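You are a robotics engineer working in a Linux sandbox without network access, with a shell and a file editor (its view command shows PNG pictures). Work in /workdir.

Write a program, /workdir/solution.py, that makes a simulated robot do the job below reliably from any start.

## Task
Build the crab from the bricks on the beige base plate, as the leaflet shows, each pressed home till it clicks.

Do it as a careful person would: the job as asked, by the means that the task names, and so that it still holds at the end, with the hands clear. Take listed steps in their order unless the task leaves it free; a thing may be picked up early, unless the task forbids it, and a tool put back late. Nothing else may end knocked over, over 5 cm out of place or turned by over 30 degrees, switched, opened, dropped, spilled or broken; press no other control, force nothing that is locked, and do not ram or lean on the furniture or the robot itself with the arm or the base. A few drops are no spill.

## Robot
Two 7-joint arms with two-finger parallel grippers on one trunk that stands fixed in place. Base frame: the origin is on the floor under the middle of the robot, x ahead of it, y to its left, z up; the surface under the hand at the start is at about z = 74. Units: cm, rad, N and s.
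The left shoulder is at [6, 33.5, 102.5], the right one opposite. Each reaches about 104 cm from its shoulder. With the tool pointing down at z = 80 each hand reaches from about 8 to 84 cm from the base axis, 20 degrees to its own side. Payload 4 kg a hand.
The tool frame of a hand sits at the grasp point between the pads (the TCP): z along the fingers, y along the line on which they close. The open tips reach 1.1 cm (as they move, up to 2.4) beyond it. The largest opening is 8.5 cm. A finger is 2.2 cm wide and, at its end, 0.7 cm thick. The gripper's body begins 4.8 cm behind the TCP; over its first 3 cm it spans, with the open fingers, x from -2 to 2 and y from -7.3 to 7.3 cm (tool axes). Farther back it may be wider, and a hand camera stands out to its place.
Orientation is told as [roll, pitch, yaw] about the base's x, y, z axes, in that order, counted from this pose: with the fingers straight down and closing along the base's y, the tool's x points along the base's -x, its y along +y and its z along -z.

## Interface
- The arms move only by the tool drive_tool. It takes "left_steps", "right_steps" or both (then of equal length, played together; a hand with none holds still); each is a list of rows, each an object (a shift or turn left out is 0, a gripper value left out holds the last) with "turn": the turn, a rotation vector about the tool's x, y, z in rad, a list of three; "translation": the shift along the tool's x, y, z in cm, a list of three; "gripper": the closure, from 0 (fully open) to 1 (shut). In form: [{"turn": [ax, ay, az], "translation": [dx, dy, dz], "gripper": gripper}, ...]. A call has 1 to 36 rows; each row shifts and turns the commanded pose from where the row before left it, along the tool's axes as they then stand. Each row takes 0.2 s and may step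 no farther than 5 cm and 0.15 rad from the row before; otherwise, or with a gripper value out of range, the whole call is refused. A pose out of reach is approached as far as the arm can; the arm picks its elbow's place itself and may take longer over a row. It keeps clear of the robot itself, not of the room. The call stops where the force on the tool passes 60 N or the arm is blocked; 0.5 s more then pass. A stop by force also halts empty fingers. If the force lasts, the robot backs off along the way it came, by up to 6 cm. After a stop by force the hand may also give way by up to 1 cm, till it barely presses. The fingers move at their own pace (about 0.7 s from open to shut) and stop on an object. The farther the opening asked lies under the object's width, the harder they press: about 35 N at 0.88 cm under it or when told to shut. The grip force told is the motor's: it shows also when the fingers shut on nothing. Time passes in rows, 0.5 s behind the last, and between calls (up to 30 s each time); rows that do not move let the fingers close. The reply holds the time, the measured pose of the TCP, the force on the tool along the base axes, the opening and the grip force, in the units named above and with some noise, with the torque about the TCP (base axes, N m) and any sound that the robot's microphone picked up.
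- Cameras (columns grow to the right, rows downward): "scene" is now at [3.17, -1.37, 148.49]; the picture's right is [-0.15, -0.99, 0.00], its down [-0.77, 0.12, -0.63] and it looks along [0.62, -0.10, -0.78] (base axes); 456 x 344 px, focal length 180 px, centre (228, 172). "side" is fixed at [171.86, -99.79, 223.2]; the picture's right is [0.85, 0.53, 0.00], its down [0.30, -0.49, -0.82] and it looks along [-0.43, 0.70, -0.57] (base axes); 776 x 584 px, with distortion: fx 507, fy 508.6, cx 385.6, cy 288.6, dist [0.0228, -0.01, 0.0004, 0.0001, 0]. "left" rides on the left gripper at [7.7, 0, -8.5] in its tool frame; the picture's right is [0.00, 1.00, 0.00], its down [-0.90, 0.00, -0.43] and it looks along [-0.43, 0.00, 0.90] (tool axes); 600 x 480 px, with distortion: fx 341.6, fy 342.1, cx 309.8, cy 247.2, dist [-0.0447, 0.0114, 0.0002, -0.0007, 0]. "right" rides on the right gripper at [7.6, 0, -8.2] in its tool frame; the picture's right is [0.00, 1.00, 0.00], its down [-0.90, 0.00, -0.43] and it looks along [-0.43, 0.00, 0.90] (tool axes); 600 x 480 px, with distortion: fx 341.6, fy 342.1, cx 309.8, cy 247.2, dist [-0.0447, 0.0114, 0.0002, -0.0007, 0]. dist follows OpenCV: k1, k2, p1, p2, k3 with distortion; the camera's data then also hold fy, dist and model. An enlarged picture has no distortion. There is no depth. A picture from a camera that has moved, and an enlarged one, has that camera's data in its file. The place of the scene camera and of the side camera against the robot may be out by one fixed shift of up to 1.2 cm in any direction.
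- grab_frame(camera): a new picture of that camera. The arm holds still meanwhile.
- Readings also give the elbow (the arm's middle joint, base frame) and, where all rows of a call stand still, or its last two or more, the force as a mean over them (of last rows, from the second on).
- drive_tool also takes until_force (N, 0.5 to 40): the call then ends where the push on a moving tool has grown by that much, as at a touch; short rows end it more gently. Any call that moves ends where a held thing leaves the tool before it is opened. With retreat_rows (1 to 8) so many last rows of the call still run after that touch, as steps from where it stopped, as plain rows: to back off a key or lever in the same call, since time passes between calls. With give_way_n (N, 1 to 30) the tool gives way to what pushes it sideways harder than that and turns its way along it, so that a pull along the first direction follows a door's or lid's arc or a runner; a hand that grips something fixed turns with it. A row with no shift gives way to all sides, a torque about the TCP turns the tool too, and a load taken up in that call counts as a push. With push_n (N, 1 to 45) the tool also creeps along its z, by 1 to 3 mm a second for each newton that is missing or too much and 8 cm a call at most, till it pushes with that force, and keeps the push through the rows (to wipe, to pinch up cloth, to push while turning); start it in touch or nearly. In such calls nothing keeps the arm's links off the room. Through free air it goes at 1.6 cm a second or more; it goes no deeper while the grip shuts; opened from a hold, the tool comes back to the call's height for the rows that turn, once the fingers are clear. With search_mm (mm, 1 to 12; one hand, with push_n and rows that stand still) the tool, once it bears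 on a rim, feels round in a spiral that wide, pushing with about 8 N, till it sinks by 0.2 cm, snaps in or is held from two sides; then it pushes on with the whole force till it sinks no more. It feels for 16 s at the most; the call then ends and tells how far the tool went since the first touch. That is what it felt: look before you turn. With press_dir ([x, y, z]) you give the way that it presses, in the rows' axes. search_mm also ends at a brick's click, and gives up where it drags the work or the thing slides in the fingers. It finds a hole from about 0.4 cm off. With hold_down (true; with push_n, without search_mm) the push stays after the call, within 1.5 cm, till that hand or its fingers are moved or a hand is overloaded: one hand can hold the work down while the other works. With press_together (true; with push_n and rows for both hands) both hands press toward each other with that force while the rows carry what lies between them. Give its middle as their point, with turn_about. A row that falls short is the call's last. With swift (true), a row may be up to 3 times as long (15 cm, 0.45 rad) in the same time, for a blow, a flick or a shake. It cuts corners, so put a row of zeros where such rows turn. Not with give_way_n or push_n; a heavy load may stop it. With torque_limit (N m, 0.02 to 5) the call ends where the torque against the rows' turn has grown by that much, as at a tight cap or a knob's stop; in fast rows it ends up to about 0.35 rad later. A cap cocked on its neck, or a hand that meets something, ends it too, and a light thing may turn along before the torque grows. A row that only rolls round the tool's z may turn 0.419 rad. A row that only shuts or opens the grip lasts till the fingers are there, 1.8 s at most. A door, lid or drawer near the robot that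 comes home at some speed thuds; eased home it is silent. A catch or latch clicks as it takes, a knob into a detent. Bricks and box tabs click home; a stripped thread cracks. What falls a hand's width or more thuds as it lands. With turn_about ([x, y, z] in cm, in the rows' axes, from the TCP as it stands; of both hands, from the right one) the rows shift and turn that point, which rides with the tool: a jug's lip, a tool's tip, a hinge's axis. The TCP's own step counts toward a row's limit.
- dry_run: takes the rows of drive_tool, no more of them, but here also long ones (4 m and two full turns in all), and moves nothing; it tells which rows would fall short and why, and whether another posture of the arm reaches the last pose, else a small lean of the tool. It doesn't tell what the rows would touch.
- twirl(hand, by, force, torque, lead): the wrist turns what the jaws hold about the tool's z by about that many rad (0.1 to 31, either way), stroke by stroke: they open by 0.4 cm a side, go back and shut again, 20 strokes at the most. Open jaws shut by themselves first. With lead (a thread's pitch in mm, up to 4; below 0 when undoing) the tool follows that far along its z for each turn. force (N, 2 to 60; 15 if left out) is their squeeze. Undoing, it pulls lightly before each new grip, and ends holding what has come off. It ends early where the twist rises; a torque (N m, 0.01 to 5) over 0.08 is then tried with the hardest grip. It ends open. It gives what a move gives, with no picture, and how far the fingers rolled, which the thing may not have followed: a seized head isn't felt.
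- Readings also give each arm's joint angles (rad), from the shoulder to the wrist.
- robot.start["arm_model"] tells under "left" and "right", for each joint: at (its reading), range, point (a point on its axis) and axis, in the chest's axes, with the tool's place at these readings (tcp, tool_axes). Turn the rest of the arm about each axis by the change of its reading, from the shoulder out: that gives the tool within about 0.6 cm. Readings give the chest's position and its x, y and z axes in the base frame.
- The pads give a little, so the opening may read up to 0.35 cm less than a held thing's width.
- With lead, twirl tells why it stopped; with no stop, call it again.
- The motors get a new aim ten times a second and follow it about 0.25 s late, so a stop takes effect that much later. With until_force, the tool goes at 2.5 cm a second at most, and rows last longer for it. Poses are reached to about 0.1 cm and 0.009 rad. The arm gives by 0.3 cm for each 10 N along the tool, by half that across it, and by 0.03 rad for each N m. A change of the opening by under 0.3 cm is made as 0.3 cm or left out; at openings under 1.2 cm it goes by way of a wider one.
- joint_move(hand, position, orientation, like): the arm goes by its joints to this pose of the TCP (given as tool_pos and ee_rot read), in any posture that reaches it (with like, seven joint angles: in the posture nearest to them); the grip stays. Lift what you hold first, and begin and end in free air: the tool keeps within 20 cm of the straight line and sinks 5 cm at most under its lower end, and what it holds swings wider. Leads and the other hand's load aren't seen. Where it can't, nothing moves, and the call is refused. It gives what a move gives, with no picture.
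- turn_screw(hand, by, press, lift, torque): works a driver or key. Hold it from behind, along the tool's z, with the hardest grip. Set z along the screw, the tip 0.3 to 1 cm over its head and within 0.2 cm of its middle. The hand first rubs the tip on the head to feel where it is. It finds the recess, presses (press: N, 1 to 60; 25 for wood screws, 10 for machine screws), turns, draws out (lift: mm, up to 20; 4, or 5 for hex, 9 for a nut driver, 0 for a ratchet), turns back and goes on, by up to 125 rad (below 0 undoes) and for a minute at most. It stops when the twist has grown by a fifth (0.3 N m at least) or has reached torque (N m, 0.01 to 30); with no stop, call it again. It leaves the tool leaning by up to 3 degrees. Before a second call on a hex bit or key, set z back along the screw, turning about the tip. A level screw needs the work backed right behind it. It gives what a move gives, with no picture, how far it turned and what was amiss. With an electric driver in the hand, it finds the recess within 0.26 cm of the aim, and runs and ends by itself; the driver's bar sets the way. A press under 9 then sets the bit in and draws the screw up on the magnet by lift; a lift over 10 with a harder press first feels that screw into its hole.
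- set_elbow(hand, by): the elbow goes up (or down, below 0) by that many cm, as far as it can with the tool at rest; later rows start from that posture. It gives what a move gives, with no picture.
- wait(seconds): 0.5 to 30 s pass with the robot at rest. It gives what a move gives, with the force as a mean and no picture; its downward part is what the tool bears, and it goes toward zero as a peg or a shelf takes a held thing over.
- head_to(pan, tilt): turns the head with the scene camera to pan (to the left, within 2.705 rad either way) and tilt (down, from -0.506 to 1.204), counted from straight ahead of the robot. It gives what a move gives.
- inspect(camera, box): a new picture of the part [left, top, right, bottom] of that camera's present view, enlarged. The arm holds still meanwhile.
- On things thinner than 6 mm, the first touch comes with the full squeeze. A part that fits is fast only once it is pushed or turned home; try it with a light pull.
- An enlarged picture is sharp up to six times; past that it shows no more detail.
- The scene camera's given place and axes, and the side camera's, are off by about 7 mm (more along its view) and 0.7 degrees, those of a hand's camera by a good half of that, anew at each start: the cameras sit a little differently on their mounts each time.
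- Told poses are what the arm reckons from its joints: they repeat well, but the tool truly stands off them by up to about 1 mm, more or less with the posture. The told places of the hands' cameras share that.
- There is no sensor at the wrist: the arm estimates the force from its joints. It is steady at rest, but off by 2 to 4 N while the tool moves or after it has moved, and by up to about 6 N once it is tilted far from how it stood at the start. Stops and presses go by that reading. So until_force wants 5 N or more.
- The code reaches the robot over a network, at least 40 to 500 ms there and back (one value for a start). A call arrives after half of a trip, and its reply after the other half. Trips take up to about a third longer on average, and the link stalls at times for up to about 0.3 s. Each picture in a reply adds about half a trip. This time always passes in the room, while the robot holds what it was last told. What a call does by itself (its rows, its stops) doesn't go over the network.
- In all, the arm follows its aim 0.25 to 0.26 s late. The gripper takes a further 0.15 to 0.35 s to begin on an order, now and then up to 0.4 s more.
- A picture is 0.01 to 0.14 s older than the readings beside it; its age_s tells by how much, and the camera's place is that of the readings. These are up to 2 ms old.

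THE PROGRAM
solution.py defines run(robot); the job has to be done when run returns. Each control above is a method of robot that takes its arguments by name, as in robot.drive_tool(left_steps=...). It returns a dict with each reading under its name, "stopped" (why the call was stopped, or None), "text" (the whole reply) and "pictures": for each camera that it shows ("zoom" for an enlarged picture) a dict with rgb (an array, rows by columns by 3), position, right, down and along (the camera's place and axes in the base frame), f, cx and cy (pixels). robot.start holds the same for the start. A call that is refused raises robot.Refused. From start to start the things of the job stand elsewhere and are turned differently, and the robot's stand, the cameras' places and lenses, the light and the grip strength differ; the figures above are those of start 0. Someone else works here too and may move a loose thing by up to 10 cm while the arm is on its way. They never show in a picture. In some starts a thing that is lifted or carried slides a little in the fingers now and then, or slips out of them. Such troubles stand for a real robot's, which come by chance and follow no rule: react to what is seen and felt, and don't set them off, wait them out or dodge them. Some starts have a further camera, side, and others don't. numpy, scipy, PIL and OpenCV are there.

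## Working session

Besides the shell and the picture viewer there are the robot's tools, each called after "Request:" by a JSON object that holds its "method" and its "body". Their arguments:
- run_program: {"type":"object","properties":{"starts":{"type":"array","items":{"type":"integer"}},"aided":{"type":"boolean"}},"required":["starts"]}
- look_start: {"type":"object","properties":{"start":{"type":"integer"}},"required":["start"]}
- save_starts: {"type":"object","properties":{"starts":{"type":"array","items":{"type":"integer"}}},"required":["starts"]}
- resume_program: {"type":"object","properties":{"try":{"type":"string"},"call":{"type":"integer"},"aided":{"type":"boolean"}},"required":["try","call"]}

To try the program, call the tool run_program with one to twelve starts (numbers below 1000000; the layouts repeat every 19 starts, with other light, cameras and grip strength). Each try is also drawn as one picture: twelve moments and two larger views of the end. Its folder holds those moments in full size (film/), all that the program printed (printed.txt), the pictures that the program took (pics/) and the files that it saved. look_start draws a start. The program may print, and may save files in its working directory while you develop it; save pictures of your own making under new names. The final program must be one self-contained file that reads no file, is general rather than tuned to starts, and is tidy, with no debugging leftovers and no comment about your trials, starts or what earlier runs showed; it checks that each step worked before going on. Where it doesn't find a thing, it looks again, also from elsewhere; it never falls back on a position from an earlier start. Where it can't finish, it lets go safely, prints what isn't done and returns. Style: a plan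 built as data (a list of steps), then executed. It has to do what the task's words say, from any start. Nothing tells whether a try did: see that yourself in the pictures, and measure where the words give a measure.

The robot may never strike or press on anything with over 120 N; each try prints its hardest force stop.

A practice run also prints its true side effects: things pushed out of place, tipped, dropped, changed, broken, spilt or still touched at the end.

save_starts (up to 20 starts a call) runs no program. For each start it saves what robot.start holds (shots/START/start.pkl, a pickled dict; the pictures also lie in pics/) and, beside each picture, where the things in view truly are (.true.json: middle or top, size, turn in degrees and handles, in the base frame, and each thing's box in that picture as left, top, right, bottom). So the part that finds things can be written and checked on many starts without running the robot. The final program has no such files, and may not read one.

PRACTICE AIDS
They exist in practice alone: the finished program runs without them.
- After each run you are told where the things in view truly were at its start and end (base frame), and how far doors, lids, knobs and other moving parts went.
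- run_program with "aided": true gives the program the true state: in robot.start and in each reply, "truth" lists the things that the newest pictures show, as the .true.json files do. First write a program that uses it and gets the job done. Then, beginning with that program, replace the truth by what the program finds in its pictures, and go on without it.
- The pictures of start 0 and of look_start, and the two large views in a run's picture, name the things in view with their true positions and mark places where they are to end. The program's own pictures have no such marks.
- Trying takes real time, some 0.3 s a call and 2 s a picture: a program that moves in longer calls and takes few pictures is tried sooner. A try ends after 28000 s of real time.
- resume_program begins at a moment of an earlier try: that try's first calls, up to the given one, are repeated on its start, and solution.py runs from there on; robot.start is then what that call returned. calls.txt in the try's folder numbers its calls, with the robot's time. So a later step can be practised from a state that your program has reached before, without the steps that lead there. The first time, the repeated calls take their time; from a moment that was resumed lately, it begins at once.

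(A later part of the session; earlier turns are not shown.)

```bash
cd /workdir && cat src/6_job.py
```

```text
# ------------------------------------------------------------------ the job

ATTEMPTS = 12         # at one step, before the job is given up
# The radii of the rings in which a brick feels for its studs, and a turn that goes with them.
RINGS = [((0.14, 0.24), 0), ((0.1, 0.2, 0.32), 0.012), ((0.1, 0.2, 0.32), -0.012), ((0.28, 0.4, 0.5), 0)]


class Setback(Exception):
    """Something went otherwise than planned; the step starts again from a fresh look."""


class Stuck(Exception):
    """The job cannot be finished."""


class Job:
    def __init__(self, robot):
        self.hands = [Hand(robot, 'right'), Hand(robot, 'left')]
        self.builder, self.scene = self.hands[0], Scene()
        self.hand_over = None
        self.holder = self.held = None      # the hand with a brick, and that brick in the tool's axes
        self.strays = []                    # bricks that do not stand on the table, each where it was last known
        self.setbacks = 0                   # so far in the present step
        self.random = np.random.default_rng(0)

    def choose(self, options):
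        """Of (cost, choice) pairs the cheapest; after setbacks other good ones get their chance too."""
        doubt = 0.15 * min(max(self.setbacks - 1, 0), 4)
        return min(options, key=lambda option: option[0] + doubt * self.random.normal(), default=(np.inf, None))

    # -------------------------------------------------- getting about

    def travel(self, hand, goal, width=None):
        """Takes a hand to the goal, over everything on the way, with the other hand out of it."""
        for other in self.hands:
            if other is not hand:
                self.park(other)
        self.pass_over(hand, goal, width)

    def pass_over(self, hand, goal, width=None):
        ends, below = (hand.aim, goal), 2.5
        if hand is self.holder:
            corners = apply(self.held.pose, self.held.kind.shape.corners)
            below = 0.3 - min((corners @ T[2, :3]).min() for T in [hand.aim, *hand.line(*ends, 4.0)])
        margin = 7 + 8 * max(np.linalg.norm(T[:2, 2]) for T in ends)
        height = max(self.scene.top_along(*ends, margin), hand.table + 2) + below + 0.8
        path = [at_height(T, height) if hand is self.holder or T[2, 2] > -0.7 else backed(T, (T[2, 3] - height) / T[2, 2])
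                for T in ends if T[2, 3] < height - 0.05]
        arrived = hand.move(*path, goal, width=width, rest=1)
        self.check_hold()
        if not arrived or not hand.stands_at(goal):
            raise Setback('the %s hand did not get where it was sent' % hand.name)

    def check_hold(self):
        if self.holder and self.holder.width < 1.0:
            self.strays.append(Thing(self.held.kind, self.holder.tool @ self.held.pose))
            self.holder = self.held = None
            raise Setback('the %s slipped out of the fingers' % self.strays[-1].kind.name)

    def park(self, hand):
        if not hand.parked:
            winding = np.clip(hand.winding(hand.aim), 0.3, 5.4)
            self.pass_over(hand, hand.facing_out(50, 36 * hand.side, hand.table + 20, winding=winding))
            hand.parked = True

    def look(self, hand):
        view = hand.look()
        held = [Thing(self.held.kind, view.tool @ self.held.pose)] if hand is self.holder else []
        return view, self.scene.update(view, hand.table, held)

    def look_from(self, hand, T):
        """Looks from a tool pose, drawn toward the shoulder if it is out of reach."""
        T = shifted(T, hand.outward(T[:3, 3]) * min(hand.slack(T) - 1, 0))
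        self.travel(hand, T, width=None if hand is self.holder else MAX_WIDTH)
        return self.look(hand)

    def look_round(self, hand, place, height, offset):
        """Looks at a place from three sides; returns the views and what each showed."""
        windings = sorted((0.5, 2.6, 4.7), reverse=bool(hand.winding(hand.aim) > 2.6))
        poses = [hand.facing_out(*place[:2], hand.table + height, winding=winding) for winding in windings]
        return zip(*[self.look_from(hand, shifted(T, -offset * T[:3, 0])) for T in poses])

    def survey(self, shift=0.0, count=3):
        """Each hand looks over its half of the table, near and far."""
        stands = ((56, 20 + shift, 0.0), (72, 28 - shift, 0.2), (70, 8 + shift, 0.3))[:count]
        return [self.look_from(hand, hand.facing_out(x, y * hand.side, hand.table + 24, lean))[0]
                for hand in sorted(self.hands, key=lambda hand: hand.parked) for x, y, lean in stands]

    # -------------------------------------------------- getting ready

    def get_ready(self):
        self.survey(*((self.random.uniform(-8, 8), 3) if self.setbacks else (0, 1)))
        if self.scene.work is None:
            raise Setback('the base plate is not to be seen')
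        self.builder = min(self.hands, key=lambda hand: np.linalg.norm(hand.shoulder - self.scene.work[:3, 3]))
        for hand in sorted(self.hands, key=lambda hand: hand.parked):
            if not hand.calibrated:
                self.tune(hand)
        self.scene.bricks = []
        self.survey()

    def tune(self, hand):
        """Feels the table's height, and finds how the hand's camera sits from views all round one place."""
        own = [brick.pose[:3, 3] for brick in self.scene.bricks if brick.pose[1, 3] * hand.side > 0]
        place = np.median(own, axis=0) if own and hand is not self.builder and self.setbacks < 2 else self.scene.work[:3, 3]
        place = place - hand.outward(place) * max(np.linalg.norm((place - hand.shoulder)[:2]) - 63, 0)
        room = self.scene.free_room(self.scene.things())
        spots = map_spots(room >= min(3.5, room.max()))
        spot = spots[np.linalg.norm(spots - (place - 5 * hand.outward(place))[:2], axis=1).argmin()]
        self.travel(hand, hand.facing_out(*spot, TABLE_HEIGHT + 5.5), width=1.0)
        if not hand.feel(hand.tool, 5) or abs(hand.tool[2, 3] - tip_length(hand.width) - TABLE_HEIGHT) > 0.8:
            raise Setback('the table was not to be felt')
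        hand.table = hand.tool[2, 3] - tip_length(hand.width)
        correction = calibrate(*self.look_round(hand, place, 16 + 5 * (self.setbacks % 2), 4), hand.table)
        if correction is None:
            raise Setback('the %s camera showed too little to steer by' % hand.name)
        hand.correction, hand.calibrated = correction, True

    # -------------------------------------------------- the plate

    def look_at_work(self):
        """Finds the work anew, from higher up and all over the table if need be."""
        hand, last = self.builder, self.scene.work
        for height, winding in ((14, np.clip(hand.winding(hand.aim), 0.3, 5.4)), (22, 0.4)):
            T = hand.facing_out(*last[:2, 3], hand.table + height, winding=winding)
            if any(thing.kind is PLATE for thing in self.look_from(hand, shifted(T, -3 * T[:3, 0]))[1]):
                return
        self.survey(self.random.uniform(-8, 8))
        if self.scene.work is last:
            raise Setback('the base plate is not to be seen')

    def plate_slack(self, work):
        """How much reach the builder has to spare for the steps to come, with the work at this pose."""
        tools = [work @ seat_of(step) @ hold_pose(step.kind, 0)[0] for step in PLAN if step not in self.scene.built]
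        return min(self.builder.slack(backed(tool, 5)) for tool in tools)

    def lay_out(self):
        """Brings the plate well within the builder's reach and settles on a place for handing bricks over."""
        for _ in range(4):
            work, goal = self.scene.work, self.plate_goal()
            sweep = [Thing(PLATE, shifted(work, t * (goal - work)[:3, 3])) for t in np.linspace(0, 1, 5)]
            self.hand_over = self.hand_over_place(sweep[-1])
            if apart(goal, work) < 1:
                return
            while in_way := [brick for brick in self.scene.bricks
                             if min(gap(footprint(brick) + 0.5 * UP, plate) for plate in sweep) < 0.8]:
                self.set_aside(in_way[0], sweep)
            self.drag_plate(goal)
        if self.plate_slack(self.scene.work) < 0:
            raise Setback('the base plate is out of reach')

    def plate_goal(self):
        work, room = self.scene.work, self.scene.free_room([])
        if self.plate_slack(work) > 1.5 and look_up(room, footprint(Thing(PLATE, work), -1)).min() > 0:
            return work
        options = []
        for shift in itertools.product(np.arange(-20.0, 13), np.arange(-12.0, 13), [0]):
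            plate = Thing(PLATE, shifted(work, shift))
            if look_up(room, apply(plate.pose, PLATE.shape.corners)).min() > 1:
                nearness = [max(0, 3 - gap(footprint(brick) + 0.5 * UP, plate))
                            for brick in self.scene.bricks if apart(brick.pose, plate.pose) < 20]
                strain = max(0, 4 - self.plate_slack(plate.pose))
                options.append((np.linalg.norm(shift) + sum(nearness) + 8 * strain, plate.pose))
        return self.choose(options)[1] if options else work

    def hand_over_place(self, plate):
        """A stretch of table beside the plate that both hands reach, as a thing to keep free."""
        room = self.scene.free_room([plate])
        spots = map_spots(room > 0)
        farthest = np.max([np.linalg.norm(spots - hand.shoulder[:2], axis=1) for hand in self.hands], axis=0)
        merit = np.minimum(look_up(room, spots), 6) - np.maximum(farthest - 66, 0) - 0.01 * farthest
        return Thing(HAND_OVER, flat(*spots[merit.argmax()], self.builder.table, 0))

    def drag_plate(self, goal):
        """Draws the work along the table with the shut fingertips pressed on it."""
        hand, options = self.builder, []
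        self.look_at_work()
        way = (goal - self.scene.work)[:3, 3] * (1, 1, 0)
        for thing, spin in itertools.product(self.scene.work_things(), np.arange(4) * np.pi / 2):
            places = [(x, y) for x in (-3.2, 0, 3.2) for y in (-6.4, -3.2, 0, 3.2, 6.4)] if thing.kind is PLATE else [(0, 0)]
            for x, y in places if not thing.kind.hold else []:
                top = thing.pose @ upright(x, y, thing.kind.shape.size[2] + tip_length(0), spin)
                grip = leaned(hand, Grip(top, thing.pose, 0))
                if grip and hand.reaches(shifted(grip.tool, way)) and \
                        self.scene.clearance(apply(shifted(grip.tool, 0.8 * UP), hand_points(0)), hand.table) > 0.3:
                    lean = np.linalg.norm(grip.tool[:2, 2])
                    options.append((0.3 * apart(top, self.scene.work) + 0.05 * hand.winding(top) + 5 * lean, grip.tool))
        if not options:
            raise Stuck('the work offers no place to draw it by')
        tool = self.choose(options)[1]
        self.travel(hand, shifted(tool, 1.2 * UP), width=0)
        if hand.feel(tool, 1):
            hand.move(shifted(hand.aim, way), pace=0.5, push_n=9)
        hand.move(shifted(hand.aim, 3 * UP), rest=1)
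        hand.aim = hand.tool
        self.look_at_work()

    # -------------------------------------------------- fetching bricks

    def room_for(self, hand, grip, brick=None):
        return self.scene.clearance(apply(grip.tool, hand_points(grip.width + FINGER_PLAY)), hand.table, brick)

    def building_grip(self, step, brick):
        """An upright grip with which the builder can take the brick straight to its seat, or None."""
        hand, options = self.builder, []
        for spin, T in itertools.product((0, np.pi), likenesses(brick)):
            hold, width = hold_pose(step.kind, spin, step.by_studs)
            grip, seated = Grip(T @ hold, T, width), self.scene.work @ seat_of(step) @ hold
            if hand.reaches(seated) and hand.reaches(backed(grip.tool, LOOK_BACK)):
                room = self.room_for(hand, grip, brick)
                if room > 0.1:
                    off_plate = apart(seated @ hand.mount, self.scene.work)
                    turning = abs(hand.winding(seated) - hand.winding(grip.tool))
                    options.append((0.2 * off_plate + 0.2 * turning - 3 * min(room, 0.8), grip))
        return self.choose(options)[1]

    def fetching_grip(self, bricks):
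        """The hand, the brick and the grip with which one of these bricks is lifted most safely."""
        options = []
        for hand, brick in itertools.product(self.hands, bricks):
            kind, (x, y, _) = brick.kind, brick.kind.shape.size
            holds = [(spin, slide * x) for spin in (0, np.pi) for slide in (0, -0.3, 0.3) if not (kind.hold and slide > 0)]
            if not kind.hold and y < x < 3.3:
                holds += [(np.pi / 2, 0), (-np.pi / 2, 0)]
            for T, (spin, slide) in itertools.product(likenesses(brick) if kind.period < np.pi else [brick.pose], holds):
                hold, width = hold_pose(kind, spin, slide=slide)
                grip = leaned(hand, Grip(T @ hold, T, width))
                if grip:
                    room, (lean, skew) = self.room_for(hand, grip, brick), abs(grip.tool[2, :2])
                    effort = width + abs(hand.winding(grip.tool) - hand.winding(hand.aim)) + 4 * (hand is not self.builder)
                    options.append((6 * skew + 2 * lean + 0.5 * abs(slide) + 0.05 * effort
                                    - 4 * min(room, 0.6) + 10 * (room < 0), (hand, brick, grip)))
        if not options:
            raise Stuck('a %s lies out of reach' % bricks[0].kind.name)
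        return self.choose(options)[1]

    def look_closely(self, hand, brick, grip):
        """Looks at a brick from over its grip; returns it, and the grip fitted to where it truly lies."""
        self.travel(hand, backed(grip.tool, LOOK_BACK), width=min(grip.width + FINGER_PLAY + 1, MAX_WIDTH))
        for found in self.look(hand)[1]:
            if found.kind is brick.kind and apart(found.pose, brick.pose) < 1.5:
                T = min(likenesses(found), key=lambda T: abs(wrap(yaw_of(T) - yaw_of(grip.brick))))
                if brick.kind is BLACK_ROUND:
                    T = pose(T[:3, 3], grip.brick[:3, :3])
                T = at_height(T, np.clip(T[2, 3], hand.table - 0.1, hand.table + 0.1))
                if abs(wrap(yaw_of(T) - yaw_of(grip.brick))) < 0.2:
                    return found, Grip(T @ np.linalg.inv(grip.brick) @ grip.tool, T, grip.width)
        self.scene.forget(brick)
        raise Setback('the %s is not where it was seen' % brick.kind.name)

    def pick(self, hand, brick, grip, by_studs=False):
        brick, grip = self.look_closely(hand, brick, grip)
        if by_studs:
            grip = self.felt_height(hand, grip)
        self.close_on(hand, brick.kind, grip)
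        self.scene.forget(brick)

    def felt_height(self, hand, grip):
        """The grip corrected by feeling for the tops of the studs."""
        top = at_height(grip.tool, grip.brick[2, 3] + BRICK_H + STUD_H + tip_length(0))
        hand.move(shifted(top, 0.7 * UP), width=0, rest=2)
        if not hand.feel(top, 0.4):
            raise Setback('the brick was not to be felt')
< truncated lines 265-301 >
...up(edge, spots), 7) - 0.02 * detour - 0.15 * np.maximum(farthest - 65, 0)
        options = []
        for yaw in np.arange(12) * np.pi / 6:
            margin = look_up(room, spots[:, None] + apply(flat(0, 0, 0, yaw), needed)[:, :2]).min(axis=1, initial=9)
            merit, found = np.minimum(margin, 2.5) + ease - 99 * (margin < 0.7) - 99 * (farthest > 70), 0
            for i in np.argsort(-merit)[:np.clip((merit > -50).sum(), 0, 150)]:
                T = flat(*spots[i], hand.table, yaw)
                grip = Grip(T @ rest, T @ rest @ held.pose, width)
                if hand.reaches(grip.tool) and hand.reaches(backed(grip.tool, 6)) and self.room_for(hand, grip) > 0.3 \
                        and (step is None or self.building_grip(step, Thing(held.kind, T))):
                    options.append((0.1 * abs(hand.winding(grip.tool) - hand.winding(hand.aim)) - merit[i], grip.tool))
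                    break
        return self.choose(options)[1]

    def put_down(self, avoid=(), step=None):
        hand = self.holder
        for wishes in ((avoid, step), (avoid,), ()):
            tool = self.find_spot(hand, self.held, hand.width, *wishes)
            if tool is not None:
                break
        else:
            raise Stuck('there is no room to put a brick down')
        self.travel(hand, shifted(tool, 3.1 * UP))
        hand.feel(tool, 0.6)
        self.check_hold()
        if hand.tool[2, 3] > tool[2, 3] + 1.5:
            self.look_from(hand, hand.facing_out(*tool[:2, 3], hand.table + 14))
            raise Setback('something lies where the %s was to go' % self.held.kind.name)
        self.let_go()

    def let_go(self):
        hand, brick = self.holder, Thing(self.held.kind, self.holder.tool @ self.held.pose)
        self.holder = self.held = None
        if tilt_of(brick.pose) < 0.1:
            self.scene.bricks.append(Thing(brick.kind, flat(*brick.pose[:2, 3], hand.table, yaw_of(brick.pose))))
        else:
            self.strays.append(brick)
        hand.move(hand.width + FINGER_PLAY, backed(hand.aim, 3 + 4 * np.linalg.norm(hand.aim[:2, 2])), pace=1.5)

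    def set_aside(self, brick, avoid=()):
        self.pick(*self.fetching_grip([brick]))
        self.put_down([*avoid, self.hand_over])

    def take(self, step):
        """Ends with the step's brick in the builder's hand, by way of the table where it lies awkwardly."""
        for _ in range(5):
            if not self.scene.bricks_of(step.kind):
                self.search_for(step.kind, 1)
            bricks = sorted(self.scene.bricks_of(step.kind), key=lambda brick: apart(brick.pose, self.hand_over.pose))
            for brick in bricks:
                if grip := self.building_grip(step, brick):
                    return self.pick(self.builder, brick, grip, step.by_studs)
            hand, brick, grip = self.fetching_grip(bricks)
            others = [other for other in self.scene.bricks if other is not brick]
            held = Thing(brick.kind, np.linalg.inv(grip.tool) @ grip.brick)
            fingers = apply(grip.tool, hand_points(grip.width + FINGER_PLAY))
            if others and min(gap(fingers, other) for other in others) < 0:
                self.set_aside(min(others, key=lambda other: gap(fingers, other)), [brick])
            elif others and self.find_spot(hand, held, grip.width, step=step) is None:
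                self.set_aside(min(others, key=lambda other: apart(other.pose, self.hand_over.pose)))
            else:
                self.pick(hand, brick, grip)
                self.put_down(step=step)
        raise Setback('the %s is not yet within reach' % step.kind.name)

    # -------------------------------------------------- bricks that got away

    def search_for(self, kind, count):
        """Looks the table over for bricks; if too few stand there, an odd patch of their colour is taken for one."""
        views = self.survey(self.random.uniform(-8, 8))
        if len(self.scene.bricks_of(kind)) < count:
            place = self.scene.odd_place(views, kind.colour, self.builder.table)
            if place is not None:
                self.strays.append(Thing(kind, pose(place)))
            raise Setback('a %s is missing' % kind.name)

    def recover(self):
        """Finds a stray brick and, unless it stands on the table, sets it down there more nearly upright."""
        kind, last = self.strays[-1]
        hand = min(self.hands, key=lambda hand: np.linalg.norm(hand.shoulder - last[:3, 3]))
        before = self.scene.bricks
        views, _ = self.look_round(hand, last[:3, 3], 15, 0)
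        known = [brick for brick in self.scene.bricks if any(apart(brick.pose, old.pose) < 1 for old in before)]
        brick = find_stray(views, kind, last[:3, 3], self.scene.work_things() + known, hand.table)
        if brick is None:
            self.strays.pop()
            self.scene.searched.append(last[:3, 3])
            return self.search_for(kind, sum(step.kind is kind for step in PLAN if step not in self.scene.built))
        body = apply(brick.pose, kind.shape.skin(self.random, 200)[0])
        self.scene.bricks = [other for other in self.scene.bricks if gap(body, other) > -0.3]
        if tilt_of(brick.pose) < 0.08 and brick.pose[2, 3] < hand.table + 0.4:
            self.strays.pop()
            return self.scene.bricks.append(Thing(kind, flat(*brick.pose[:2, 3], hand.table, yaw_of(brick.pose))))
        self.strays[-1] = brick
        hand, grip = self.righting_grip(brick)
        self.travel(hand, backed(grip.tool, LOOK_BACK), width=min(grip.width + FINGER_PLAY + 1, MAX_WIDTH))
        leeway = (0.3, 0.3, 0.3, 0.02, 0.02, 0.02)
        result = fit([hand.look()], alone(kind), grip.brick, leeway, 0.4, 0.03, self.scene.things())
        if result.outline > 0.45:
            grip = Grip(shifted(grip.tool, (result.pose - grip.brick)[:3, 3]), result.pose, grip.width)
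        self.close_on(hand, kind, grip)
        self.strays.pop()
        self.put_down()

    def righting_grip(self, brick):
        options = []
        for (cost, plain), hand in itertools.product(sorted(righting_grips(brick), key=lambda item: item[0]), self.hands):
            grip = leaned(hand, plain)
            if grip:
                room = self.room_for(hand, grip)
                change = np.linalg.norm(step_between(plain.tool, grip.tool) * (1, 1, 1, 3, 3, 3))
                options.append((cost + change - 4 * min(room, 0.4) + 3 * (room < 0), (hand, grip)))
        if not options:
            raise Stuck('a %s lies where it cannot be gripped' % brick.kind.name)
        return self.choose(options)[1]

    # -------------------------------------------------- building

    def sight_held(self, view, known):
        """Measures how the brick sits in the fingers, where it may have slid since it was last seen."""
        kind, expected, work = self.held.kind, view.tool @ self.held.pose, self.scene.work_things()
        x, y, z = view.tool[:3, :3].T
        ways = np.array([np.r_[x, 0, 0, 0], np.r_[z, 0, 0, 0], np.r_[0, 0, 0, y]])
        spins = kind is not BLACK_ROUND
        leeway = np.array([0.08, 0.1, 0.06, 0.003, 0.008, 0.004 * spins]) * (0.3 if known else 1)
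        result = fit([view], alone(kind), expected, leeway, blockers=work)
        slid = fit([view], alone(kind), expected, (0.2, 0.15, 0.4, 0.005, 0.08, 0.005 * spins), 0.8, 0.15, work, ways)
        if slid.evidence > result.evidence + 0.15 * abs(result.evidence) + 5:
            result = slid
        held = np.linalg.inv(view.tool) @ result.pose
        if result.outline > 0.45:
            self.held = Thing(kind, held)
        if result.outline <= 0.45 or tilt_of(FINGERS_DOWN @ held) > 0.1:
            raise Setback('the %s has slid in the fingers' % kind.name)
        return Thing(kind, result.pose)

    def sight(self, step, known=True):
        """Measures the held brick and the work in one picture; returns the tool pose that seats the brick."""
        hand, last, parts = self.builder, self.scene.work, self.scene.parts()
        view = hand.look()
        brick = self.sight_held(view, known)
        if known:
            result = fit([view], parts, last, level(0.3, 0.1, 0.004, 0.02), 0.5, 0.025, [brick])
            work = result.pose if result.outline > 0.5 else None
        else:
            work = find_work(view, parts, hand.table, last, [brick])
        if work is None or apart(work, last) > 1.2:
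            raise Setback('the base plate is not where it was seen')
        self.scene.work = work
        return work @ seat_of(step) @ np.linalg.inv(self.held.pose)

    def lower_to_seat(self, step):
        """Sets the held brick on its studs, coming down a little clear of its neighbours."""
        hand = self.builder
        seat = self.scene.work @ seat_of(step)
        rise = (self.scene.top_along(seat, seat, 7) + 1.2 - seat[2, 3]) * UP
        self.travel(hand, shifted(seat @ np.linalg.inv(self.held.pose), rise))
        aside = 0.25 * self.scene.work[:3, :3] @ open_side(step, self.scene.built)
        aim = hand.aim_for(shifted(self.sight(step, known=False), aside))
        if not hand.move(shifted(aim, rise - 0.3 * UP), shifted(aim, (STUD_H + 0.6) * UP), pace=0.5, until_force=8):
            self.check_hold()
            raise Setback('the %s met something over its seat' % step.kind.name)
        tool = self.sight(step)
        hand.clicked = False
        hand.feel(tool, 0.2)
        self.check_hold()
        if hand.tool[2, 3] > tool[2, 3] + STUD_H + 0.3:
            raise Setback('the %s met something over its seat' % step.kind.name)
        return tool

    def find_studs(self, step, tool):
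        """Slides the brick lightly round on the stud tops till it sinks in; the plate then follows it."""
        hand = self.builder
        touch = hand.tool[2, 3]
        unloaded = hand.aim_for(at_height(tool, touch)) @ np.linalg.inv(at_height(tool, touch))
        for radii, twist in RINGS:
            centre = hand.loaded(unloaded @ at_height(tool, touch), 0.35)
            rings = [(r * np.cos(a), r * np.sin(a), 0, 0, 0, twist) for r in radii for a in np.arange(8) * np.pi / 4]
            hand.move(centre, *(nudged(centre, np.array(offset)) for offset in rings), centre, rest=1)
            self.check_hold()
            if hand.clicked or hand.tool[2, 3] < max(touch - 0.06, tool[2, 3] + STUD_H - 0.035):
                return
            with contextlib.suppress(Setback):
                tool = self.sight(step)

    def stand_back(self, step):
        """Lets go of a brick on its seat, rises and looks; returns how far it stands off, in the seat's axes."""
        hand, parts = self.builder, [*self.scene.parts(), Thing(step.kind, seat_of(step))]
        start = hand.aim
        hand.move(*([hand.width + 0.9] if hand is self.holder else []), shifted(start, 2.5 * UP), pace=1.5)
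        self.holder = self.held = None
        hand.move(shifted(start, 5 * UP), width=max(hand.width, 6), rest=3)
        view = hand.look()
        work = find_work(view, parts, hand.table, self.scene.work)
        if work is not None:
            self.scene.work = work
        seat = self.scene.work @ seat_of(step)
        leeway = level(0.3, 0.3, 0.05, 0.05 * (step.kind is not BLACK_ROUND))
        result = fit([view], alone(step.kind), seat, leeway, 0.3, 0.03, self.scene.work_things())
        return step_between(np.eye(4), np.linalg.inv(seat) @ result.pose) if result.outline > 0.4 else np.full(6, np.inf)

    def press(self, step, place):
        """Presses on a place of the brick with the shut fingertips."""
        hand = self.builder
        seat = self.scene.work @ seat_of(step)
        spin = np.pi * (abs(wrap(yaw_of(hand.aim @ FINGERS_DOWN) - yaw_of(seat))) > np.pi / 2)
        tool = seat @ upright(*(place + tip_length(0) * UP), spin)
        hand.move(0, shifted(tool, 1.3 * UP), rest=1)
        hand.feel(tool, 0.4)
        hand.push(54)

    def press_home(self, step):
        """Pushes the brick in as far as the grip allows, then with the fingertips till it clicks."""
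        hand = self.builder
        hand.push(8 if step.by_studs else 30, travel=0.4)
        offset = self.stand_back(step)
        for place in press_places(step.kind) * 2:
            if hand.clicked or np.linalg.norm(offset[:2]) > 0.25:
                break
            self.press(step, place)
            offset = self.stand_back(step)
        lies_home = np.linalg.norm(offset * (1, 1, 1, 3, 3, 3)) < 0.13
        if not (lies_home or hand.clicked and self.shows_built(step, offset)):
            self.strays.append(Thing(step.kind, self.scene.work @ seat_of(step)))
            raise Setback('the %s did not go home' % step.kind.name)

    def shows_built(self, step, offset):
        """Whether a brick that has clicked is on its own seat, with a second look where the first leaves doubt."""
        if np.linalg.norm(offset[:3]) < 0.4:
            return True
        self.look_at_work()
        brick = Thing(step.kind, self.scene.work @ seat_of(step))
        view = self.builder.look()
        return fit([view], alone(step.kind), brick.pose, level(0.1, 0.1, 0.01, 0.01), blockers=self.scene.work_things()).outline > 0.4

    def build(self, step):
        if self.setbacks and (self.holder or not self.strays):
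            self.look_at_work()
        if self.holder:
            self.put_down(step=step if self.held.kind is step.kind else None)
        for _ in range(5):
            if self.strays:
                self.recover()
        if self.strays:
            raise Setback('the %s is not yet upright' % self.strays[-1].kind.name)
        self.lay_out()
        self.take(step)
        self.find_studs(step, self.lower_to_seat(step))
        self.press_home(step)
        self.scene.built.append(step)

    # -------------------------------------------------- the whole job

    def persist(self, action, *arguments):
        """Does something, starting over after each setback."""
        for self.setbacks in range(ATTEMPTS):
            try:
                return action(*arguments)
            except Setback as setback:
                print('trying again, as', setback)
        raise Stuck('the same step failed %d times' % ATTEMPTS)

    def carry_out(self, plan):
        self.persist(self.get_ready)
        for step in plan:
            self.persist(self.build, step)
        self.persist(self.look_at_work)

    def wind_up(self):
        """Puts down what is held and takes both hands clear."""
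        if self.holder:
            self.put_down()
        for hand in self.hands:
            self.park(hand)


def run(robot):
    job = Job(robot)
    for stage in (lambda: job.carry_out(PLAN), lambda: job.persist(job.wind_up)):
        try:
            stage()
        except (Stuck, robot.Refused) as reason:
            print('giving up, as', reason)
    for step in PLAN:
        if step not in job.scene.built:
            print('not done: the %s of step %d' % (step.kind.name, step.number))
```

```bash
cd /workdir && sed -n 255,305p src/6_job.py; cat src/3_hand.py
```

```text
            grip = self.felt_height(hand, grip)
        self.close_on(hand, brick.kind, grip)
        self.scene.forget(brick)

    def felt_height(self, hand, grip):
        """The grip corrected by feeling for the tops of the studs."""
        top = at_height(grip.tool, grip.brick[2, 3] + BRICK_H + STUD_H + tip_length(0))
        hand.move(shifted(top, 0.7 * UP), width=0, rest=2)
        if not hand.feel(top, 0.4):
            raise Setback('the brick was not to be felt')
        error = (hand.tool - top)[2, 3] * UP
        hand.move(shifted(top, UP))
        return Grip(shifted(grip.tool, error), shifted(grip.brick, error), grip.width)

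    def close_on(self, hand, kind, grip):
        opening = min(grip.width + FINGER_PLAY, MAX_WIDTH)
        over = 0.8 + tip_length(opening) - apply(np.linalg.inv(grip.tool) @ grip.brick, kind.shape.outer)[:, 2].min()
        hand.move(backed(grip.tool, over), width=opening, rest=2)
        aim = hand.aim_for(grip.tool)
        if not hand.move(backed(aim, over - 0.2), aim, pace=0.5, until_force=8):
            hand.move(backed(hand.aim, 4))
            raise Setback('the fingers met something beside the %s' % kind.name)
        hand.move(0)
        if not -0.45 < hand.width - grip.width < 0.6:
            hand.move(opening, backed(hand.aim, 4))
            raise Setback('the fingers missed the %s' % kind.name)
        # The pads centre the brick between them and square it up, unless they caught it askew.
        held = np.linalg.inv(hand.tool) @ grip.brick
        across = max((*held[:3, :3].T, *-held[:3, :3].T), key=lambda axis: axis[1])
        squaring = np.cross(across, (0, 1, 0)) * (1 if hand.width < grip.width + 0.1 else 0.5)
        middle = apply(held, kind.shape.size * UP / 2) * (1, 0, 1)
        held = pose(middle, turn(squaring) @ held[:3, :3]) @ pose(-kind.shape.size * UP / 2)
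        self.holder, self.held = hand, Thing(kind, held)

    def find_spot(self, hand, held, width, avoid=(), step=None):
        """The tool pose for putting a held brick down in the clear; with a step, where the builder can take it."""
        room, edge = self.scene.free_room([*self.scene.things(), *avoid]), self.scene.free_room([])
        rest = resting(held)
        fingers = [apply(T, hand_points(w + FINGER_PLAY)) for T, w in ((rest, width), hold_pose(held.kind, 0))]
        needed = np.vstack([footprint(Thing(held.kind, np.eye(4)))] + [points[points[:, 2] < 2.4] for points in fingers])
        if tilt_of(rest @ held.pose) > 0.1:
            needed = np.vstack([needed, 1.5 * held.kind.shape.radius * np.vstack([np.eye(3)[:2], -np.eye(3)[:2]])])
        spots = map_spots(room > 1.5)[::3]
        users = (hand, self.builder) if step else (hand,)
        farthest = np.max([np.linalg.norm(spots - user.shoulder[:2], axis=1) for user in users], axis=0)
        detour = np.linalg.norm(spots - (self.scene.work if step else hand.aim)[:2, 3], axis=1)
        ease = 0.15 * np.minimum(look_up(edge, spots), 7) - 0.02 * detour - 0.15 * np.maximum(farthest - 65, 0)
        options = []
        for yaw in np.arange(12) * np.pi / 6:
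            margin = look_up(room, spots[:, None] + apply(flat(0, 0, 0, yaw), needed)[:, :2]).min(axis=1, initial=9)
            merit, found = np.minimum(margin, 2.5) + ease - 99 * (margin < 0.7) - 99 * (farthest > 70), 0

# ------------------------------------------------------------------ the arms

FINGERS_DOWN = pose(rotation=np.diag([-1.0, 1.0, -1.0]))
MAX_WIDTH = 8.5
TABLE_HEIGHT = 74.0   # about; each hand feels for it
WRIST_LENGTH, ARM_LENGTH = 31.0, 72.6


def tip_length(width):
    """How far the fingertips reach beyond the TCP at this opening."""
    return np.sqrt(5.715 ** 2 - (width / 2 - 0.55) ** 2) - 3.34


def hand_hulls(width, margin=0.0):
    """Convex pieces (tool axes) that enclose the pads, the links and the palm."""
    tip, half = tip_length(width), width / 2
    pad = [(half - margin, tip + margin / 2), (half + 0.75 + margin, tip + margin / 2), (half + 1.5 + margin, tip - 1.2),
           (half + 2.0 + margin, tip - 3.9), (half - margin, tip - 3.9)]
    links = [(half + 0.3 - margin, tip - 3.7), (half + 2.3 + margin, tip - 3.7), (half + 4.2 + margin, tip - 4.0),
             (half / 2 + 5.3 + margin, -8), (1.2 - margin, -8), (min(half, 1.6) - margin, -5.2)]
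    hulls = [[(x, side * y, z) for x in (-depth - margin / 2, depth + margin / 2) for y, z in outline]
             for side in (1, -1) for outline, depth in ((pad, 1.1), (links, 1.45))]
    return hulls + [[(x, y, z) for x in (-2, 2) for y in (-4, 4) for z in (-4.8, -8)]]


def upright(x, y, z, yaw):
    """The pose of a tool that points straight down; at yaw 0 its camera is on the robot's side."""
    return flat(x, y, z, yaw) @ FINGERS_DOWN


class Hand:
    def __init__(self, robot, name):
        self.robot, self.name, self.side = robot, name, 1 if name == 'left' else -1
        self.readings = robot.start
        self.shoulder = np.add(robot.start['chest position'], robot.start['arm_model'][name]['point'][1])
        self.aim = self.tool
        self.correction, self.table = np.eye(4), TABLE_HEIGHT
        picture = robot.grab_frame(camera=name)['pictures'][name]
        axes = np.array([picture['right'], picture['down'], picture['along']]).T
        self.mount = np.linalg.inv(self.tool) @ pose(picture['position'], Rotation.from_matrix(axes).as_matrix())
        self.box = [0, 0, *picture['rgb'].shape[1::-1]]
        self.calibrated = self.parked = self.clicked = False
        self.idle_force = self.force

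    @property
    def tool(self):
        rotation = Rotation.from_euler('xyz', self.readings[self.name + '_ee_rot']).as_matrix()
        return pose(self.readings[self.name + '_tool_pos'], rotation) @ FINGERS_DOWN

    @property
    def width(self):
        return self.readings[self.name + '_width']

    @property
    def force(self):
        return np.array(self.readings[self.name + '_wrist_force'])

    def outward(self, position):
        way = np.r_[position[:2] - self.shoulder[:2], 0]
        return way / np.linalg.norm(way)

    def bearing(self, position):
        way = self.outward(position)
        return np.arctan2(way[1], way[0])

    def winding(self, T):
        """How far the wrist is turned away from its stop at the tool pose T."""
        return (self.side * (yaw_of(T @ FINGERS_DOWN) - self.bearing(T[:3, 3])) + 0.35) % (2 * np.pi) - 0.35

    def slack(self, T):
        """By how much the arm could stretch farther at the tool pose T."""
        return ARM_LENGTH - np.linalg.norm(T[:3, 3] - WRIST_LENGTH * T[:3, 2] - self.shoulder)

    def reaches(self, T):
        """Whether the arm takes the tool pose T within its length and the ranges of its wrist."""
        out = self.outward(T[:3, 3])
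        leans_out, leans_across = T[:3, 2] @ out, self.side * T[:3, 2] @ np.cross(out, UP)
        return self.slack(T) > 0 and 0.1 < self.winding(T) < 5.6 and -0.35 < leans_out < 0.7 and leans_across > -0.62

    def stands_at(self, T):
        return np.linalg.norm(step_between(self.tool, T) * (1, 1, 1, 10, 10, 10)) < 2

    def facing_out(self, x, y, z, lean=0.0, winding=0.4):
        """An easy tool pose with the camera toward the shoulder and the fingers leant outward."""
        T = upright(x, y, z, self.bearing(np.array([x, y])) + self.side * winding)
        return nudged(T, np.r_[0, 0, 0, lean * np.cross(self.outward(T[:3, 3]), UP)])

    def drive(self, rows, **options):
        """Runs rows; True unless the call was stopped."""
        self.parked = False
        for first in range(0, len(rows), 36):
            self.readings = self.robot.drive_tool(**{self.name + '_steps': rows[first:first + 36]}, **options)
            self.clicked |= 'click' in str(self.readings.get('heard', ''))
            if self.readings['stopped']:
                self.aim = self.tool
                return False
        return True

    def line(self, A, B, pace):
        """Tool poses from A to B; the wrist turns the way that does not pass its stop."""
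        yaws = [self.bearing(T[:3, 3]) + self.side * self.winding(T) for T in (A, B)]
        leans = [turn_vector(T[:3, :3] @ upright(0, 0, 0, yaw)[:3, :3].T) for T, yaw in zip((A, B), yaws)]
        count = int(max(np.linalg.norm(B[:3, 3] - A[:3, 3]) / pace,
                        (abs(yaws[1] - yaws[0]) + np.linalg.norm(leans[1] - leans[0])) / 0.14)) + 1
        return [nudged(upright(*state[:4]), np.r_[0, 0, 0, state[4:]]) for state in
                np.linspace(np.r_[A[:3, 3], yaws[0], leans[0]], np.r_[B[:3, 3], yaws[1], leans[1]], count + 1)[1:]]

    def move(self, *stages, width=None, pace=4.0, rest=0, **options):
        """Goes through the stages: tool poses, or openings to wait for. width is taken on the way."""
        rows = []
        for stage in stages:
            if np.isscalar(stage):
                rows.append({'gripper': closure(stage)})
                continue
            for T in self.line(self.aim, stage, pace):
                step = np.linalg.inv(self.aim) @ T
                rows.append({'translation': step[:3, 3].tolist(), 'turn': turn_vector(step[:3, :3]).tolist()})
                self.aim = T
        if width is not None:
            rows[0]['gripper'] = closure(width)
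        return self.drive(rows + [{}] * rest, **options)

    def aim_for(self, goal):
        """The aim that brings the tool to a goal nearby, allowing for how far it now stands off its aim."""
        step = step_between(self.tool, goal)
        return nudged(self.aim, np.r_[step[:3], step[3:] * (np.linalg.norm(step[3:]) > 0.006)])

    def feel(self, goal, beyond, force=5.0):
        """Comes straight down on the goal and at most this far beyond it; True if it met something."""
        aim, self.idle_force = self.aim_for(goal), self.force
        return not self.move(at_height(aim, self.aim[2, 3] - 0.1), shifted(aim, -beyond * UP), pace=0.35, until_force=force)

    def loaded(self, aim, depth):
        """The aim lowered against a support, and drawn back by as much as the arm then sags and leans outward."""
        out = self.outward(aim[:3, 3])
        return nudged(aim, -depth * np.r_[UP + 0.39 * out, 0.012 * np.cross(out, UP)])

    def push(self, limit, travel=1.0):
        """Pushes down till a brick clicks, the force reaches the limit or the tool has gone this far; then eases off."""
        stand = self.tool
        for _ in range(9):
            force, drift = self.force - self.idle_force, step_between(stand, self.tool)
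            if self.clicked or force[2] > limit - 3 or -drift[2] > travel:
                break
            steer = np.r_[0.01 * force[:2] - 0.4 * drift[:2], 0, -0.5 * drift[3:5], 0]
            self.move(self.loaded(nudged(self.aim, steer), min((limit - force[2]) / 14, 0.7)), pace=0.4, rest=2)
        self.move(at_height(stand, self.tool[2, 3] + 0.05), pace=1.5)

    def look(self):
        picture = self.robot.inspect(camera=self.name, box=self.box)['pictures']['zoom']
        return View(picture, self.mount, self.correction, hand_hulls(self.width, 0.12 if self.calibrated else 0.6))


def closure(width):
    return float(np.clip(1 - width / MAX_WIDTH, 0, 1))
```

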